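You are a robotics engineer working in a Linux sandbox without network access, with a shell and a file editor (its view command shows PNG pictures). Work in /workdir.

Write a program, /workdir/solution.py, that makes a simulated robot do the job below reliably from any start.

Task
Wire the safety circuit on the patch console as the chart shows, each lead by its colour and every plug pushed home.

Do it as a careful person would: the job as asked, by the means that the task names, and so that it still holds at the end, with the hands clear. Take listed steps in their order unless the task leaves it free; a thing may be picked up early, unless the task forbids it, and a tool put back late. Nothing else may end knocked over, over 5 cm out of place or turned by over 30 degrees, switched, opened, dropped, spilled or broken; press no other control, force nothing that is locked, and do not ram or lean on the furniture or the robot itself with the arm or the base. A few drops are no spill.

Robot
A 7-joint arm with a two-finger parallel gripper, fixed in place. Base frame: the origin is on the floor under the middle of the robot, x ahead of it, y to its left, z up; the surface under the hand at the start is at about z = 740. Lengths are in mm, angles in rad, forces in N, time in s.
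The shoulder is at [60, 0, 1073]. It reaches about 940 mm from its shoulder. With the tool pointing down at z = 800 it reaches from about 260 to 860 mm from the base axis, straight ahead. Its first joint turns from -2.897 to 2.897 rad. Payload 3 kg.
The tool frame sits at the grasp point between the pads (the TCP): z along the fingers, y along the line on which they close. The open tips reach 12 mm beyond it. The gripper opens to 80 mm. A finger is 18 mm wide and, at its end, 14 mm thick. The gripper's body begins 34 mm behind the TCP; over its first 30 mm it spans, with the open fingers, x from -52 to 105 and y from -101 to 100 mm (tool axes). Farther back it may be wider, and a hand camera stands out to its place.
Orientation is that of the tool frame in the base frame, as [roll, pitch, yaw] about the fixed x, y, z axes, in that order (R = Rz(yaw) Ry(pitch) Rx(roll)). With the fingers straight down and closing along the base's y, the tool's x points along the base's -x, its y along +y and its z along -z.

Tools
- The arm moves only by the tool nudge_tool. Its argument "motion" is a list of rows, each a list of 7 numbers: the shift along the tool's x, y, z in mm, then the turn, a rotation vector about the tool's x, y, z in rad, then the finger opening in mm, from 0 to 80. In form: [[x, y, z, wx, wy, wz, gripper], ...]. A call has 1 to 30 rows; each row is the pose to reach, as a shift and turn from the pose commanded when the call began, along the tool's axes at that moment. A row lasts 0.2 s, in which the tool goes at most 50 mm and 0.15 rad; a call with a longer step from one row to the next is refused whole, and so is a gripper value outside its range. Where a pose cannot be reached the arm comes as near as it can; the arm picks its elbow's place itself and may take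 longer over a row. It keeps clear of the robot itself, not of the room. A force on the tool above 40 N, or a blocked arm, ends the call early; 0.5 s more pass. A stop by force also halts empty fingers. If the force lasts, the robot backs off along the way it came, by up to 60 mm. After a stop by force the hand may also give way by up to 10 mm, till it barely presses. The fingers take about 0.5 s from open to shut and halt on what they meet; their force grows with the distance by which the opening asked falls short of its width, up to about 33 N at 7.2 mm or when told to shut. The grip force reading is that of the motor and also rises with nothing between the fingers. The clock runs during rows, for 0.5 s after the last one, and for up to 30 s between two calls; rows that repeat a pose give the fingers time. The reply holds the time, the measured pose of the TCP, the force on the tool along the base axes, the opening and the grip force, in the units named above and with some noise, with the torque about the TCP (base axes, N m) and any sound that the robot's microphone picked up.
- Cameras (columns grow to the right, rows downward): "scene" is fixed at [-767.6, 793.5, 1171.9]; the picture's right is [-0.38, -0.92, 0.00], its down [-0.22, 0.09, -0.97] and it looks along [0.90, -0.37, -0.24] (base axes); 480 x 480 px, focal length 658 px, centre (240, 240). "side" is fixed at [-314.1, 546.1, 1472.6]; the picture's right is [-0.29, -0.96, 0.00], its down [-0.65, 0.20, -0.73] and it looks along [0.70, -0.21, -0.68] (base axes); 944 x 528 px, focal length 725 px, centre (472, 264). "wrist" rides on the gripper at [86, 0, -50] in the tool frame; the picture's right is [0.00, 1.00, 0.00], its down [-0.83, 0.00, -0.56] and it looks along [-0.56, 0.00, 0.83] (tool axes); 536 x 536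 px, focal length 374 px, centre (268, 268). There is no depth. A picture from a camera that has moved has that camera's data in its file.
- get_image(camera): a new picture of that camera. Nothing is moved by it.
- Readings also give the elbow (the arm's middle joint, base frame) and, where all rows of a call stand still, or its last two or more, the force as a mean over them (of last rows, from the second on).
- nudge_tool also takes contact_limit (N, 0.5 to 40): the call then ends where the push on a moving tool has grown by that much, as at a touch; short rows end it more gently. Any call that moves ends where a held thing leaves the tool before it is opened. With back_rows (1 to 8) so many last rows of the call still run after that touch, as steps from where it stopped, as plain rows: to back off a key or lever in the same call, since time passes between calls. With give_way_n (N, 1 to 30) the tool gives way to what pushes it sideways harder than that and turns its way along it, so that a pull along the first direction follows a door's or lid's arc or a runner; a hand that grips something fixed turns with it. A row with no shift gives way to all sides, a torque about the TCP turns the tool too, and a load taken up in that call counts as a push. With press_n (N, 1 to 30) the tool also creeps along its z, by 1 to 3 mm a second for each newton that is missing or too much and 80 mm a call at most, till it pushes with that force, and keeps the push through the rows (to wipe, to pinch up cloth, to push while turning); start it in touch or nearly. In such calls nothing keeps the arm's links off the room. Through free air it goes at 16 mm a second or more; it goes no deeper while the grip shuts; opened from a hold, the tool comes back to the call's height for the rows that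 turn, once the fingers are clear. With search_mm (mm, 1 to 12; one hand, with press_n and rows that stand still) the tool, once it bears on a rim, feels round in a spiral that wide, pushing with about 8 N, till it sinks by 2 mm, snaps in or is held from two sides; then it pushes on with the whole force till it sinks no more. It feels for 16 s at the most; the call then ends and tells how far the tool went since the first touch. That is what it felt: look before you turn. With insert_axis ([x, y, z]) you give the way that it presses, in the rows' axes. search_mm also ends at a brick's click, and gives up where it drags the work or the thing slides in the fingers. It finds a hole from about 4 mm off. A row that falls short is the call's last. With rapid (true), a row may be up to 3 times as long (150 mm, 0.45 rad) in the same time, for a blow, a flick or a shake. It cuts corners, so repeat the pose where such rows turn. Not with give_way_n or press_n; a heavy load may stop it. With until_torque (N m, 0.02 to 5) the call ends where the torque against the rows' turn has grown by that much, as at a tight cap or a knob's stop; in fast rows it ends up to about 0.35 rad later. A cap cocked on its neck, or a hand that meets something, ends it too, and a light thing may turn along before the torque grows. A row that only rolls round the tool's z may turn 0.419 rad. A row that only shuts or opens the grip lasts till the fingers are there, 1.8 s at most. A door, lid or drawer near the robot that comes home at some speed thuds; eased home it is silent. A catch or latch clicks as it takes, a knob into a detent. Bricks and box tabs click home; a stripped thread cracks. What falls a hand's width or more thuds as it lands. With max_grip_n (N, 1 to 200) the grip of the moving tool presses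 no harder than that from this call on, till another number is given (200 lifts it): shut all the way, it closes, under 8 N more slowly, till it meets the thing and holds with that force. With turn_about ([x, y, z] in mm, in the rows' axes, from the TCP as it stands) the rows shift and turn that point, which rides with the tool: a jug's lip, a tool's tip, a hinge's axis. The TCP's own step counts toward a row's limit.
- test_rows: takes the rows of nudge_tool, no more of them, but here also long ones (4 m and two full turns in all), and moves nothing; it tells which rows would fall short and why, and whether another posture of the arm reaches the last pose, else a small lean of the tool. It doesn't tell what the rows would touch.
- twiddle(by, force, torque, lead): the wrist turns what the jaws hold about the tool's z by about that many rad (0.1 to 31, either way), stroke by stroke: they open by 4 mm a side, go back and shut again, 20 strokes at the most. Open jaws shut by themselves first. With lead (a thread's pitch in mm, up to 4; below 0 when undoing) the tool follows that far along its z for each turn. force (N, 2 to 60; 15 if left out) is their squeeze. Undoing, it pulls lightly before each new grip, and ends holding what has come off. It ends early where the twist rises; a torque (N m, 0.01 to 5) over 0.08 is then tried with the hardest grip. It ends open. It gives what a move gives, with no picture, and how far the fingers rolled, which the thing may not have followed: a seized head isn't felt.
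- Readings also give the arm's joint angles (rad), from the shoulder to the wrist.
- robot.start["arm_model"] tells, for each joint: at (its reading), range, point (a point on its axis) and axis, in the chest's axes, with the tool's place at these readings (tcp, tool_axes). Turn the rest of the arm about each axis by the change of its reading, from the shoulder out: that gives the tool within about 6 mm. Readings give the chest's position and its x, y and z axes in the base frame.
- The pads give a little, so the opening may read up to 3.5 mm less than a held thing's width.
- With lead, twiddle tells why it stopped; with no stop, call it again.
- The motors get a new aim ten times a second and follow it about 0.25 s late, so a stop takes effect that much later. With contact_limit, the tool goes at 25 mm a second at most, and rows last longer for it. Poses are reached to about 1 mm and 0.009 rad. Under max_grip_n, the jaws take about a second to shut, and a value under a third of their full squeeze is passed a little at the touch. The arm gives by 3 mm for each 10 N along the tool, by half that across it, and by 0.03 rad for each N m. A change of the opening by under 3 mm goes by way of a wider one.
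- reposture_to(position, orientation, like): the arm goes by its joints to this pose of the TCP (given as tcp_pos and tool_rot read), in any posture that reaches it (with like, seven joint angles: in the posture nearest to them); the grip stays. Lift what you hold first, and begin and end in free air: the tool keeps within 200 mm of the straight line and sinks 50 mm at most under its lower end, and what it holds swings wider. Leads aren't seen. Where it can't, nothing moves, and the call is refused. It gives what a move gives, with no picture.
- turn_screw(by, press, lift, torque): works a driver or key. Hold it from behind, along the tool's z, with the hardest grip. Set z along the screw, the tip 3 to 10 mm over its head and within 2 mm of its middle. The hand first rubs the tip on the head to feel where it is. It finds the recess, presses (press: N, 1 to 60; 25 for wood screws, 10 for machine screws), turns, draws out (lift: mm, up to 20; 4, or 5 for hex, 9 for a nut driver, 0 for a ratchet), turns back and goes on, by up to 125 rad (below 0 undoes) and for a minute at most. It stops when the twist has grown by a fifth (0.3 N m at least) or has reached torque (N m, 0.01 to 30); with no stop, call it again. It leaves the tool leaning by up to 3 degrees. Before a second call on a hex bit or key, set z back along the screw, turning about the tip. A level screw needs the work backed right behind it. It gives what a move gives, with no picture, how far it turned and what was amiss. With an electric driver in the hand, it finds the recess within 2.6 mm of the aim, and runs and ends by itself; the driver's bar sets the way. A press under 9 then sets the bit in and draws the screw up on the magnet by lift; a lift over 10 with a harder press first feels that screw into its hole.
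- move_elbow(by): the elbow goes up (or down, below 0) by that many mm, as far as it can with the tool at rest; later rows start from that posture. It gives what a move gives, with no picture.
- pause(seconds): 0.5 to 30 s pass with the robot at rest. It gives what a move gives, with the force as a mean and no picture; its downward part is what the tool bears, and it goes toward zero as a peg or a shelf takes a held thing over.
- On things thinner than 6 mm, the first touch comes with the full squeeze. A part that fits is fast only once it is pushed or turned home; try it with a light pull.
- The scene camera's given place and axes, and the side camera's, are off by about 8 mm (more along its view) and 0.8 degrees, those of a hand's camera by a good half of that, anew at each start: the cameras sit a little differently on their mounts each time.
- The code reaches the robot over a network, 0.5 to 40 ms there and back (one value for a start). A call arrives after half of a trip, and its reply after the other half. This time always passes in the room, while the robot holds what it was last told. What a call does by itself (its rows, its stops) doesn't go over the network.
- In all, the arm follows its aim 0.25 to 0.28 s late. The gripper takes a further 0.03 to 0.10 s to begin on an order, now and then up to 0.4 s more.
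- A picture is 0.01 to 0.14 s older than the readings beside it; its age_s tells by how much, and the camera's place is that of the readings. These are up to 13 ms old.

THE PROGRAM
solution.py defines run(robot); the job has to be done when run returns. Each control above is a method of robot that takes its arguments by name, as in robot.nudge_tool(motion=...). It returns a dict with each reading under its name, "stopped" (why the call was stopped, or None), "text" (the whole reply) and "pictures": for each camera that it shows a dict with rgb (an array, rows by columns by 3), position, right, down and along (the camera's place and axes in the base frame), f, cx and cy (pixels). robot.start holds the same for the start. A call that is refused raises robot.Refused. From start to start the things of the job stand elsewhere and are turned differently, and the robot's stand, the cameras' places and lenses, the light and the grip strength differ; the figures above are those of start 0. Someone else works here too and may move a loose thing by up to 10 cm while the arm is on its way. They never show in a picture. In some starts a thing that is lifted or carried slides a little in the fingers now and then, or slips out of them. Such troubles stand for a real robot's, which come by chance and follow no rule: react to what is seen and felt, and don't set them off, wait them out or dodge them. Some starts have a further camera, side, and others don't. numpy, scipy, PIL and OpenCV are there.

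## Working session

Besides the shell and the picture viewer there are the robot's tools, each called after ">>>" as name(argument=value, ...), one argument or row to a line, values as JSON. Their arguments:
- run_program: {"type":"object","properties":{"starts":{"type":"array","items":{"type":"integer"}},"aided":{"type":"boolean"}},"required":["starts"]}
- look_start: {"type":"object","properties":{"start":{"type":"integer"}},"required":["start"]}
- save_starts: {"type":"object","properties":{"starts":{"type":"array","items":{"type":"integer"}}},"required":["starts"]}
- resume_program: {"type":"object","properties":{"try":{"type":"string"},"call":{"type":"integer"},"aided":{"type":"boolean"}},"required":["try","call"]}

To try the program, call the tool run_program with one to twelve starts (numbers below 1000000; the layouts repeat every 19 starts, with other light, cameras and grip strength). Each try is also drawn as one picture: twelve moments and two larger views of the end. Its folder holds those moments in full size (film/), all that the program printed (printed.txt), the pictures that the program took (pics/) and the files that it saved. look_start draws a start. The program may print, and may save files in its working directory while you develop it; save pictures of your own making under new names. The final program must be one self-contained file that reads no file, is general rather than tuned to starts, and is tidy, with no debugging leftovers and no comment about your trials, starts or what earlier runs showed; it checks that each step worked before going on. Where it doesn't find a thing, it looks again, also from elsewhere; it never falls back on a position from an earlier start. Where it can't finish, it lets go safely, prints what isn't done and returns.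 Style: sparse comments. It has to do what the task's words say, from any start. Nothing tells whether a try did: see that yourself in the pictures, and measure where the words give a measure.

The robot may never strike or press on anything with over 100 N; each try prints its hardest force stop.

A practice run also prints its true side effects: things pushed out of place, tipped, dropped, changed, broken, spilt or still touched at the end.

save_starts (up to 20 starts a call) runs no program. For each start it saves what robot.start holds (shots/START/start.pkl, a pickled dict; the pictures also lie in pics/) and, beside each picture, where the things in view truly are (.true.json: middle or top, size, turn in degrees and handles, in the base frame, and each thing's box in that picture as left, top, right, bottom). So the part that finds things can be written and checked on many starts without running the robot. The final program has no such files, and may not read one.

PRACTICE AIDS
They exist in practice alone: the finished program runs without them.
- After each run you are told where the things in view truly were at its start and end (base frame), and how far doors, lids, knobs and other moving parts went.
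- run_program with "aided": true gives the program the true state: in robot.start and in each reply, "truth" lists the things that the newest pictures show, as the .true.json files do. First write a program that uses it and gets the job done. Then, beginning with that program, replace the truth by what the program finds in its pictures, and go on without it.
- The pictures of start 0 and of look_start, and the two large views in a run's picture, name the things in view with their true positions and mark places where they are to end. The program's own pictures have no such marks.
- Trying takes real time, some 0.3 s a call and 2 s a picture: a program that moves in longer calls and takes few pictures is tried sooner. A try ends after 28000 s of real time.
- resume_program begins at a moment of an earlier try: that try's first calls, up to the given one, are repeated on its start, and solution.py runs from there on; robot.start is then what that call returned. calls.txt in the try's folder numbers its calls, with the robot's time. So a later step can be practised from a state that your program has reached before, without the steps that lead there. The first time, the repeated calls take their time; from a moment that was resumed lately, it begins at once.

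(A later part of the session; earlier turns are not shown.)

```bash
cd /workdir && sed -n 960,1430p solution.py
```

```text
class Job:
    def __init__(self, robot):
        self.frame = Frame()
        self.arm = Arm(robot, self.frame)
        self.chart = None
        self.plugged = set()
        self.firm = set()  # the plugs that were pressed once more at the end, with no pull on a lead since
        self.blocked = None  # a socket that has just refused its plug
        self.table = None
        self.attempts = []
        self.offsets = []  # how far to the left of its socket the hand was as each plug went home

    def look_from(self, place, yaw, tilt, **options):
        if not self.arm.go(place, yaw, tilt, opening=80, rest=1, **options) and not self.arm.stopped:
            self.arm.unfold()
            self.arm.go(place, yaw, tilt, rest=1, **options)
        return self.arm.look()

    def search(self):
        """Views from ever farther to the sides of where the hand began."""
        start = azimuth(self.arm.place)
        yield View(self.arm.robot.start["pictures"]["wrist"], self.frame)
        for swing, aside in rad([(0, 0), (0, 40), (0, -40), (25, 20), (-25, -20), (-50, -20), (0, 0), (50, 20)]):
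            place = 410 * heading(start + swing) + 370 * UP
            yield self.look_from(place, start + swing + aside, rad(8), contact_limit=10)

    def find_console(self):
        """Look for the row of sockets, until two views agree on it."""
        for view in self.search():
            row = socket_row(view)
            for back in (190, 165, 180):
                if row.count < 5:
                    break
                view = self.look_from(row.middle - back * heading(row.facing) + 1.8 * back * UP, row.facing, rad(8))
                row, before = socket_row(view), row
                if row.count >= 8 and row.span == len(RINGS) - 1 and norm(row.middle - before.middle) < 20:
                    self.frame.set([*row.middle[:2], TABLE_Z, row.facing, *np.zeros(6)])
                    return
        raise Stuck("the console wasn't found")

    def study_console(self):
        """Read the chart, and measure the console and the camera's mount from several sides."""
        views = []
        for x, y, z in ((-110, 0, 440), (-70, -70, 420), (-70, 70, 420), (-30, 0, 400), (-150, 0, 470)):
            views.append(self.look_from((x, y, z), 0, rad(22)))
            self.chart = read_chart(views[-1])
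            if self.chart:
                break
        else:
            raise Stuck("the chart couldn't be read")
        for shift in (0, 25):
            for x, y, z, yaw, tilt in ((-110, 110, 170, -25, 10), (-75, 0, 120, 0, 18), (-110, -110, 170, 25, 10)):
                views.append(self.look_from((x - shift, y, z + shift), rad(yaw), rad(tilt)))
            above = self.look_down()
            if calibrate(self.frame, views + above):
                self.table = TableMap(above)
                return
        raise Stuck("the sockets couldn't be measured")

    def look_down(self, aside=0):
        sides = (-220, 0, 220) if self.arm.place[1] < 0 else (220, 0, -220)
        views = []
        for y in sides:
            pose = np.array([-112, y + aside, SURVEY_Z]), 0, rad(-20)
            views.append(self.look_from(*pose))
            if y == 0 and not self.arm.stopped:
                self.arm.untwist(*pose)
        return views

    def rise(self):
        """Lift the empty hand high, and shake off a cable that has hooked itself on a finger."""
        arm = self.arm
        for dodge in (0, 1, -1, 2, -2):
            yaw, tilt = arm.yaw, min(arm.tilt, 0)
            if arm.place[2] < LOW_Z:
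                arm.go(Grip(arm.place, yaw, max(arm.tilt, 0), 0).above(LOW_Z + 10), contact_limit=SNAG)
            arm.go(arm.nearest(at_height(arm.place, max(arm.place[2], SURVEY_Z - 40)), yaw, tilt),
                   tilt=tilt, contact_limit=SNAG)
            if not arm.stopped:
                return
            self.firm.clear()
            slack = arm.place + 30 * arm.force / max(norm(arm.force), 1)
            arm.go(at_height(slack, max(slack[2], min(arm.place[2], CLEAR_Z))), opening=80, contact_limit=SNAG)
            if arm.place[2] > CLEAR_Z - 5:
                arm.go(yaw=yaw + 0.8 * dodge, contact_limit=SNAG)
        raise Stuck("a cable is hooked on the hand")

    def settle(self, place, yaw, tilt, within):
        for _ in range(4):
            self.arm.go(place, yaw, tilt, rest=1)
            if norm((self.arm.place - place) * (0.6, 1, 1)) < within:
                return True
        return norm(self.arm.place - place) < 2 * within

    def hover(self, grip, aside=0.0):
        """Look at the place of a grip from close above."""
        tilt = min(grip.tilt, LOOK_TILT)
        place = at_height(grip.place + aside * heading(grip.yaw + np.pi / 2), CLEAR_Z)
        view = self.look_from(self.arm.nearest(place, grip.yaw, tilt), grip.yaw, tilt)
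        if self.arm.stopped:
            raise Trouble("the way is blocked")
        return view

    def close_on(self, grip):
        arm = self.arm
        high, low = grip.above(max(LOW_Z, grip.place[2] + 25)), grip.above(grip.place[2] + 15)
        if not (arm.go(high, grip.yaw, grip.tilt, opening=grip.opening) and arm.go(low, step=12, rest=1)
                and self.settle(low, grip.yaw, grip.tilt, 1.2)):
            raise Trouble("the way down is blocked")
        if arm.go(grip.above(grip.place[2] + 3), step=4, rest=1, contact_limit=6):
            arm.go(grip.place, step=1, rest=1, contact_limit=4)
        if arm.force[2] > 2:
            arm.go(arm.place + (0.5 + 0.3 * arm.force[2]) * UP)
        arm.grip(0)

    def spot_cable(self, colour, pinch):
        """The grip, set right by two close views, for a stiff loop may stand well above the table."""
        grip, eye = pinch.grip, self.table.eye(pinch.grip.place)
        heights, offsets = np.arange(2, 80, 1.5), np.arange(-6, 6.1, 0.5)
        places = (slide(eye, at_height(grip.place, MAP_Z), heights)[:, None]
                  + np.outer(offsets, heading(pinch.along + np.pi / 2)))
        pieces = places[:, :, None] + np.outer((-5, 0, 5), heading(pinch.along))
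        scores = []
        for aside in (-25, 25):
            view = self.hover(grip, aside)
            near = TableMap([view])
            blurred = cv2.GaussianBlur(near.scores[colour], (0, 0), 1.5)
            scores.append(near.read(blurred, slide(view.pose()[0], pieces, MAP_Z)).mean(-1))
        score = np.min(scores, 0) - 0.02 * abs(offsets) - 0.002 * heights[:, None]
        place = places[np.unravel_index(score.argmax(), score.shape)]
        if score.max() < 0.2:
            raise Trouble("the cable has moved")
        grip = replace(grip, place=at_height(place, max(grip.place[2], place[2] + 4)))
        if not grip.fits(self.plugged):
            raise Trouble("the cable is too near the console")
        return grip

    def shift(self, colour, pinch, path, yaw):
        """Lift a lead by its cable and lay it down again along the path."""
        arm = self.arm
        grip = self.spot_cable(colour, pinch)
        self.close_on(grip)
        if arm.width < 1.2:
            raise Trouble("the cable was missed")
        tilt = min(grip.tilt, 0)
        clear, top = (arm.nearest(at_height(grip.place, z), grip.yaw, tilt) for z in (CLEAR_Z, path[0, 2]))
        halfway = (arm.unwrap(top, grip.yaw) + arm.unwrap(path[0], yaw)) / 2
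        legs = [(grip.above(max(LOW_Z, grip.place[2] + 15)), grip.yaw, grip.tilt),
                (clear, grip.yaw, tilt), (top, grip.yaw, tilt),
                (arm.nearest((top + path[0]) / 2, halfway, 0), halfway, 0), *((place, yaw, 0) for place in path)]
        for k, leg in enumerate(legs):
            arm.draw(*leg)
            if (arm.stopped or norm(arm.place - leg[0]) > 30) and k < len(legs) - 1:
                trouble = Trouble("the lead is caught" if arm.stopped else "the arm fell short")
                for back in legs[:k][::-1]:
                    arm.go(*back, contact_limit=SNAG)
                arm.grip(16)
                raise trouble
        arm.grip(16)
        self.rise()

    def take(self, plug, grip, bold):
        """Pick the plug up; gives how far its axis is below the tool point."""
        arm = self.arm
        view = self.hover(grip)
        near = TableMap([view])
        again = [p for p in near.plugs(plug.colour) if norm(p.place - plug.place) < 14]
        seen = refine_plug(view, again[0] if again else plug)
        if seen.score < 0.35 or abs(wrap(seen.yaw - plug.yaw)) > 0.5 or norm(seen.place - plug.place) > 6 and not bold:
            raise Trouble("the plug has moved")
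        grip = plan_grip(arm, near, seen, self.plugged)
        if grip is None or grip.cost > CROWDED + 30 and not bold:
            raise Trouble("the plug is covered")
        self.close_on(grip)
        if not 9.5 < arm.width < (17.5 if bold else 12.6):
            raise Trouble("the plug isn't square in the fingers")
        drop = arm.place[2] - max(BODY_SIDE, arm.width / 2)
        over_pin = area(near, round_plug(near, seen), seen.place, seen.yaw, (4, 34), (0, 6))
        if over_pin > 30 or seen.point(BODY_HALF + PIN)[0] > -60:
            arm.go(arm.place - 35 * heading(grip.yaw) + 7 * UP, contact_limit=SNAG)
        if not arm.go(replace(grip, place=arm.place).above(LOW_Z), contact_limit=SNAG):
            raise Trouble("the lead is caught")
        return drop

    def carry(self, *poses):
        """Take the held plug through places and yaws, above the cables and with its pin down; True if it got there."""
        arm = self.arm
        for k, (place, yaw) in enumerate([(arm.place, arm.yaw), *poses]):
            goal = arm.nearest(np.array([min(place[0], -70), place[1], max(place[2], CLEAR_Z)]), yaw, 0)
            if not arm.draw(goal, yaw, 0) and k == 0 or arm.width < 9:
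                return False
        return norm(arm.place - goal) < 15

    def push(self):
        """Push the held plug on into its socket; True if it snapped home."""
        arm = self.arm
        short = max(0, -BODY_HALF - GRIP_BACK - arm.place[0])
        arm.go(arm.place + (short + 8) * AHEAD, step=2, rest=1, contact_limit=20)
        return "snap" in arm.heard

    def push_anew(self, index, x):
        """Take a fresh hold of a plug that sticks in its socket, and push."""
        self.settle((x, SOCKETS[index, 1], SOCKET_Z + GRIP_Z - BODY_SIDE), 0, TILT, 0.7)
        self.arm.grip(0)
        self.push()

    def bring(self, index, home, height):
        """Bring the held plug down close before its socket, so that no cable is swept in ahead of it."""
        arm, anchor = self.arm, self.anchor(self.chart[index])
        way = [] if anchor is None else [drawn_back(SOCKETS[index], anchor, z) for z in sorted({height, CLEAR_Z})[::-1]]
        front = home - (PIN + 9) * AHEAD
        there = self.carry(*((place, 0) for place in [*way, front - 60 * AHEAD]))
        there = there and arm.draw(front + 45 * UP, 0, TILT) and arm.draw(front + 3 * UP)
        if there:
            self.settle(front + 3 * AHEAD, 0, TILT, 0.7)
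        if arm.width < 9:
            raise Trouble("the plug has slipped out")
        if not there:
            raise Trouble("the lead is caught")

    def insert(self, index, drop, height=CLEAR_Z):
        arm = self.arm
        home = SOCKETS[index] + (-BODY_HALF - GRIP_BACK, np.median(self.offsets or 0), drop)
        self.bring(index, home, height)
        arm.heard = ""
        arm.go(arm.place + 13 * AHEAD, step=2, rest=1, contact_limit=8)
        if arm.place[0] < home[0] - PIN + 3.5:
            arm.go(rest=3, press_n=12, search_mm=5, insert_axis=(AHEAD @ arm.axes).tolist())
        if not self.push() and arm.place[0] > home[0] - 10:
            # A plug that sits askew in the fingers binds; let go, and the socket sets it straight.
            arm.grip(20)
            self.push_anew(index, arm.place[0] - 1)
        if "snap" not in arm.heard:
            self.blocked = index
            arm.go(arm.place - 30 * AHEAD, step=10)
            raise Trouble("the plug didn't snap home")
        self.plugged.add(index)
        self.offsets.append(arm.place[1] - SOCKETS[index, 1])
        self.leave_socket()
        self.rise()

    def leave_socket(self):
        self.arm.grip(24)
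        self.arm.go(self.arm.place + (-22, 0, 25), step=15)

    def hold(self, index, gap=0.0):
        """Close the fingers on a plug that is in its socket."""
        place = SOCKETS[index] + (-BODY_HALF - GRIP_BACK - gap, np.median(self.offsets), GRIP_Z - BODY_SIDE)
        grip = Grip(place, 0, TILT, 24)
        self.arm.go(grip.above(CLEAR_Z + 20), 0, TILT, opening=grip.opening)
        self.close_on(grip)

    def press(self, index):
        """Push a plug once more, for a pull on its lead may have drawn it out by too little to be seen."""
        arm = self.arm
        self.hold(index)
        held = arm.width > 9
        if held:
            self.push()
        home = held and (arm.stopped or arm.force[0] < -12)
        self.leave_socket()
        arm.go(at_height(arm.place, CLEAR_Z), contact_limit=SNAG)
        if arm.stopped:
            self.firm.clear()
        if arm.stopped or not home:
            raise Trouble("the plug may not be home")
        self.firm.add(index)

    def unplug(self, index, gap=0.0):
        """Pull a plug out of its socket; gives how far its axis is below the tool point."""
        arm = self.arm
        self.hold(index, gap)
        if not (9.5 < arm.width < 12.6 and arm.go(arm.place - 35 * AHEAD, step=4, contact_limit=30) and arm.width > 9):
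            self.leave_socket()
            raise Trouble("the plug didn't come out")
        self.plugged.remove(index)
        return GRIP_Z - BODY_SIDE

    def take_out(self, index, gap):
        self.unplug(index, gap)
        self.blocked = index
        raise Trouble("the plug stood out of its socket")

    def gap(self, view, index):
        """How far a plug stands out of its socket; infinite if it is gone."""
        home = SOCKETS[index] - BODY_HALF * AHEAD
        outline = Outline(view, self.chart[index], home)
        _, score, gap = max((*outline.match(home - gap * AHEAD, np.eye(3)), gap) for gap in np.arange(-4, PIN, 0.5))
        return gap if score > 0.1 else np.inf

    def look_at(self, sockets):
        for x, z in ((-30, 180), (-35, 200), (-25, 220)):
            place = np.array([x, sockets[:, 1].mean(), z])
            view = self.look_from(place, 0, rad(-20))
            if norm(self.arm.place - place) < 15 and view.shows(sockets).all():
                return view
            self.rise()
        raise Stuck("the sockets couldn't be checked")

    def inspect(self):
        """Look closely at the sockets, forget the plugs that are gone, and give the gaps of those not home."""
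        gaps = {}
        for half in (range(5), range(5, 10)):
            view = self.look_at(SOCKETS[half])
            gaps.update({index: self.gap(view, index) for index in self.plugged.intersection(half)})
        self.plugged = {index for index, gap in gaps.items() if gap < np.inf}
        return {index: gaps[index] for index in self.plugged if gaps[index] > SEATED}

    def let_go(self, colour):
        """Lay down whatever is held, away from the console, and lift the hand."""
        arm = self.arm
        if arm.opening == 0 and arm.width > 1.2 and arm.place[2] > 30:
            rest = plan_rest(arm, self.table, colour, self.plugged, self.anchor(colour))
            if rest and self.carry((rest.above(CLEAR_Z), rest.yaw)) and arm.draw(rest.above(LOW_Z), rest.yaw, TILT):
                arm.go(rest.above(GRIP_Z + 3), step=4, contact_limit=6)
            else:
                arm.draw((min(arm.place[0], -130), *arm.place[1:]), 0, TILT)
                arm.go(at_height(arm.place, GRIP_Z + 3), step=4, contact_limit=6)
        if arm.opening == 0:
            arm.grip(min(80, arm.width + 12))
        self.rise()

    def sockets(self, colour, plugged):
        return [i for i, c in enumerate(self.chart) if c == colour and (i in self.plugged) == plugged]

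    def anchor(self, colour):
        return next((SOCKETS[i] for i in self.sockets(colour, True)), None)

    def lead(self, colour):
        table, anchor = self.table, self.anchor(colour)
        plugs = table.plugs(colour)
        if anchor is not None:
            seated = table.flat(anchor - (BODY_HALF + 10) * AHEAD)
            plugs = [plug for plug in plugs if norm(plug.place - seated) > 22]
        plugs = plugs[:len(self.sockets(colour, False))]
        return Lead(colour, plugs, [table.cable(plug) for plug in plugs], anchor)

    def over(self, lead):
        return set().union(*map(self.table.lying_on, lead.plugs, lead.cables)) - {lead.colour}

    def socket_for(self, lead, plug):
        """Of two free sockets, the one that least disturbs the rest of the lead."""
        free = self.sockets(lead.colour, False)
        mate = next((other for other in lead.plugs if other is not plug), None)
        if mate is None:
            return min(free, key=lambda i: abs(SOCKETS[i][1] - plug.place[1]))
        leftward = np.cross(heading(plug.yaw) + heading(mate.yaw), plug.place - mate.place)[2] > 0

        def disturbance(i):
            end = SOCKETS[i] - 45 * AHEAD
            return (max(0, norm(end - lead.middle()) - 200) + 2 * max(0, norm(end - mate.place) - 280)
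                    + 40 * (leftward != (i == free[0])))

        return min(free, key=disturbance)

    def tried(self, colour, place):
        return sum(c == colour and norm((p - place)[:2]) < 12 for c, _, p in self.attempts)

    def count(self, colour, kind=None):
        return sum(c == colour and kind in (None, k) for c, k, _ in self.attempts)

    def turn_of(self, lead):
        """A lead that is begun is finished first; then come those on top and those near the console."""
        count, above = self.count(lead.colour), sum(bool(self.sockets(c, False)) for c in self.over(lead))
        begun = lead.anchor is not None or not above and any(c == lead.colour for c, _, _ in self.attempts[-1:])
        rank = 60 * count + 600 * max(0, count - 7) - 1000 * begun
        if not lead.plugs:
            return rank + 300
        middle = lead.middle()
        return (rank + 150 * above - 0.4 * max(plug.place[0] for plug in lead.plugs)
                - 0.3 * middle[0] + 0.3 * min(abs(middle[1]), 300))

    def lies_well(self, lead, ready):
        """Whether one plug of a free lead can go in without spoiling the other's place."""
        return (len(ready) == 2 and not self.over(lead) and np.concatenate(lead.cables)[:, 0].min() > 6 - TABLE_DEPTH
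                and min(plug.place[0] for plug in lead.plugs) > 35 - TABLE_DEPTH)

    def choose(self):
        """The next thing to do, as a colour and a function, or None."""
        table, arm = self.table, self.arm
        leads = sorted((self.lead(c) for c in COLOURS if self.sockets(c, False)), key=self.turn_of)
        for lead in leads:
            colour = lead.colour
            grips = [(grip.cost + CROWDED * self.tried(colour, grip.place), plug, grip) for plug in lead.plugs
                     for grip in [plan_grip(arm, table, plug, self.plugged)] if grip]
            ready = [option for option in grips if option[0] < CROWDED]
            shifts = self.count(colour, "shift")
            untidy = lead.anchor is None and shifts < 3 and not self.lies_well(lead, ready)
            if untidy or not ready and (shifts < 6 or not grips):
                plan = plan_shift(arm, table, lead, self.plugged, partial(self.tried, colour))
                if plan:
                    self.attempts.append((colour, "shift", plan[0].grip.place))
                    return colour, lambda: self.shift(colour, *plan)
            if grips:
                _, plug, grip = min(ready or grips, key=lambda option: option[0] - 0.5 * option[1].place[0])
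                index = self.socket_for(lead, plug)
                self.attempts.append((colour, "take", grip.place))
                return colour, lambda: self.insert(index, self.take(plug, grip, not ready))
        return None

    def mend(self, loose):
        """What has to be put right first, if anything: a plug that stands out, or a cable across a socket."""
        if loose:
            index, gap = loose.popitem()
            return self.chart[index], partial(self.take_out, index, gap)
        blocked, self.blocked = self.blocked, None
        if blocked is None:
            return None
        amounts = {c: self.table.along_face(c, SOCKETS[blocked], SOCKETS[self.sockets(c, True)]) for c in COLOURS}
        suspects = [index for index in self.plugged if amounts[self.chart[index]] > 15]
        if not suspects:
            return None
        index = max(suspects, key=lambda i: (amounts[self.chart[i]], -self.tried(self.chart[i], SOCKETS[i]),
                                             -abs(i - blocked)))
        self.attempts.append((self.chart[index], "redo", SOCKETS[index]))
        return self.chart[index], lambda: self.insert(index, self.unplug(index), TAUT_Z)

    def attempt(self, colour, action):
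        try:
            action()
        except Trouble as trouble:
            print(f"{colour} lead: {trouble}; trying again")
            self.let_go(colour)

    def wire(self):
        """Work until every plug has been pressed home and a close look finds it there."""
        self.find_console()
        self.study_console()
        idle = 0
        for _ in range(MOST_STEPS):
            doubt = any(self.gap(self.table.views[0], index) > SEATED for index in self.plugged)
            loose = self.inspect() if doubt or idle or len(self.plugged) == len(SOCKETS) else {}
            if loose or len(self.plugged) < len(SOCKETS):
                self.firm.clear()
                step = self.mend(loose) or self.choose()
                idle = 0 if step else idle + 1
                if step:
                    self.attempt(*step)
                elif idle > 3:
                    raise Stuck("no way was found to get at the remaining plugs")
            elif self.firm != self.plugged:
                for index in sorted(self.plugged - self.firm):
                    self.attempt(self.chart[index], partial(self.press, index))
                self.rise()
            else:
                self.rise()
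                return
            self.table = TableMap(self.look_down(15 * idle))
        raise Stuck("it took too many attempts")

    def give_up(self, reason):
        done = self.firm if len(self.plugged) == len(SOCKETS) else self.plugged
        missing = [f"socket {i + 1} ({c})" for i, c in enumerate(self.chart or ()) if i not in done]
        print(f"Not finished: {reason}. Not known to be wired: {', '.join(missing) or 'any socket'}.")
        arm = self.arm
        if arm.opening == 0 and arm.width > 1.2:
            arm.go(at_height(arm.place, GRIP_Z + 3), step=4, contact_limit=6)
        if arm.opening < 80:
            arm.grip(min(80, arm.width + 12))
            arm.go(at_height(arm.place, max(arm.place[2], CLEAR_Z + 40)), contact_limit=SNAG)


def run(robot):
    job = Job(robot)
    try:
        job.wire()
    except (Stuck, robot.Refused) as reason:
        job.give_up(reason)
```

```bash
cd /workdir && for d in runs/026_* runs/027_*; do [ -d "$d" ] || continue; n=$(grep -c "trying again" $d/printed.txt 2>/dev/null); echo "$d retries=$n $(grep -h 'Not finished' $d/printed.txt 2>/dev/null)"; done; cat runs/026_*/printed.txt runs/027_*/printed.txt | sed 's/^[a-z]* lead: //' | sort | uniq -c | sort -rn | head -20; ls runs | tail -3
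```

```text
runs/026_start311 retries=0 
runs/026_start312 retries=2 
runs/026_start314 retries=0 
runs/026_start317 retries=0 
runs/026_start319 retries=0 
runs/026_start320 retries=6 
runs/026_start321 retries=0 
runs/026_start323 retries=0 
runs/026_start326 retries=4 
runs/026_start334 retries=0 
runs/026_start335 retries=0 
runs/026_start341 retries=1 
runs/027_start12345 retries=0 
runs/027_start170707 retries=0 
runs/027_start251199 retries=15 
runs/027_start40417 retries=0 
runs/027_start432109 retries=0 
runs/027_start5150 retries=0 
runs/027_start603481 retries=0 
runs/027_start764532 retries=0 
runs/027_start77003 retries=0 
runs/027_start888001 retries=0 
runs/027_start918273 retries=1 
runs/027_start99998 retries=0 
     11 the lead is caught; trying again
      4 the plug isn't square in the fingers; trying again
      4 the cable was missed; trying again
      3 the plug has moved; trying again
      2 the plug didn't snap home; trying again
      2 the cable has moved; trying again
      1 the plug stood out of its socket; trying again
      1 the plug is covered; trying again
      1 the cable is too near the console; trying again
027_start888001
027_start918273
027_start99998
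```

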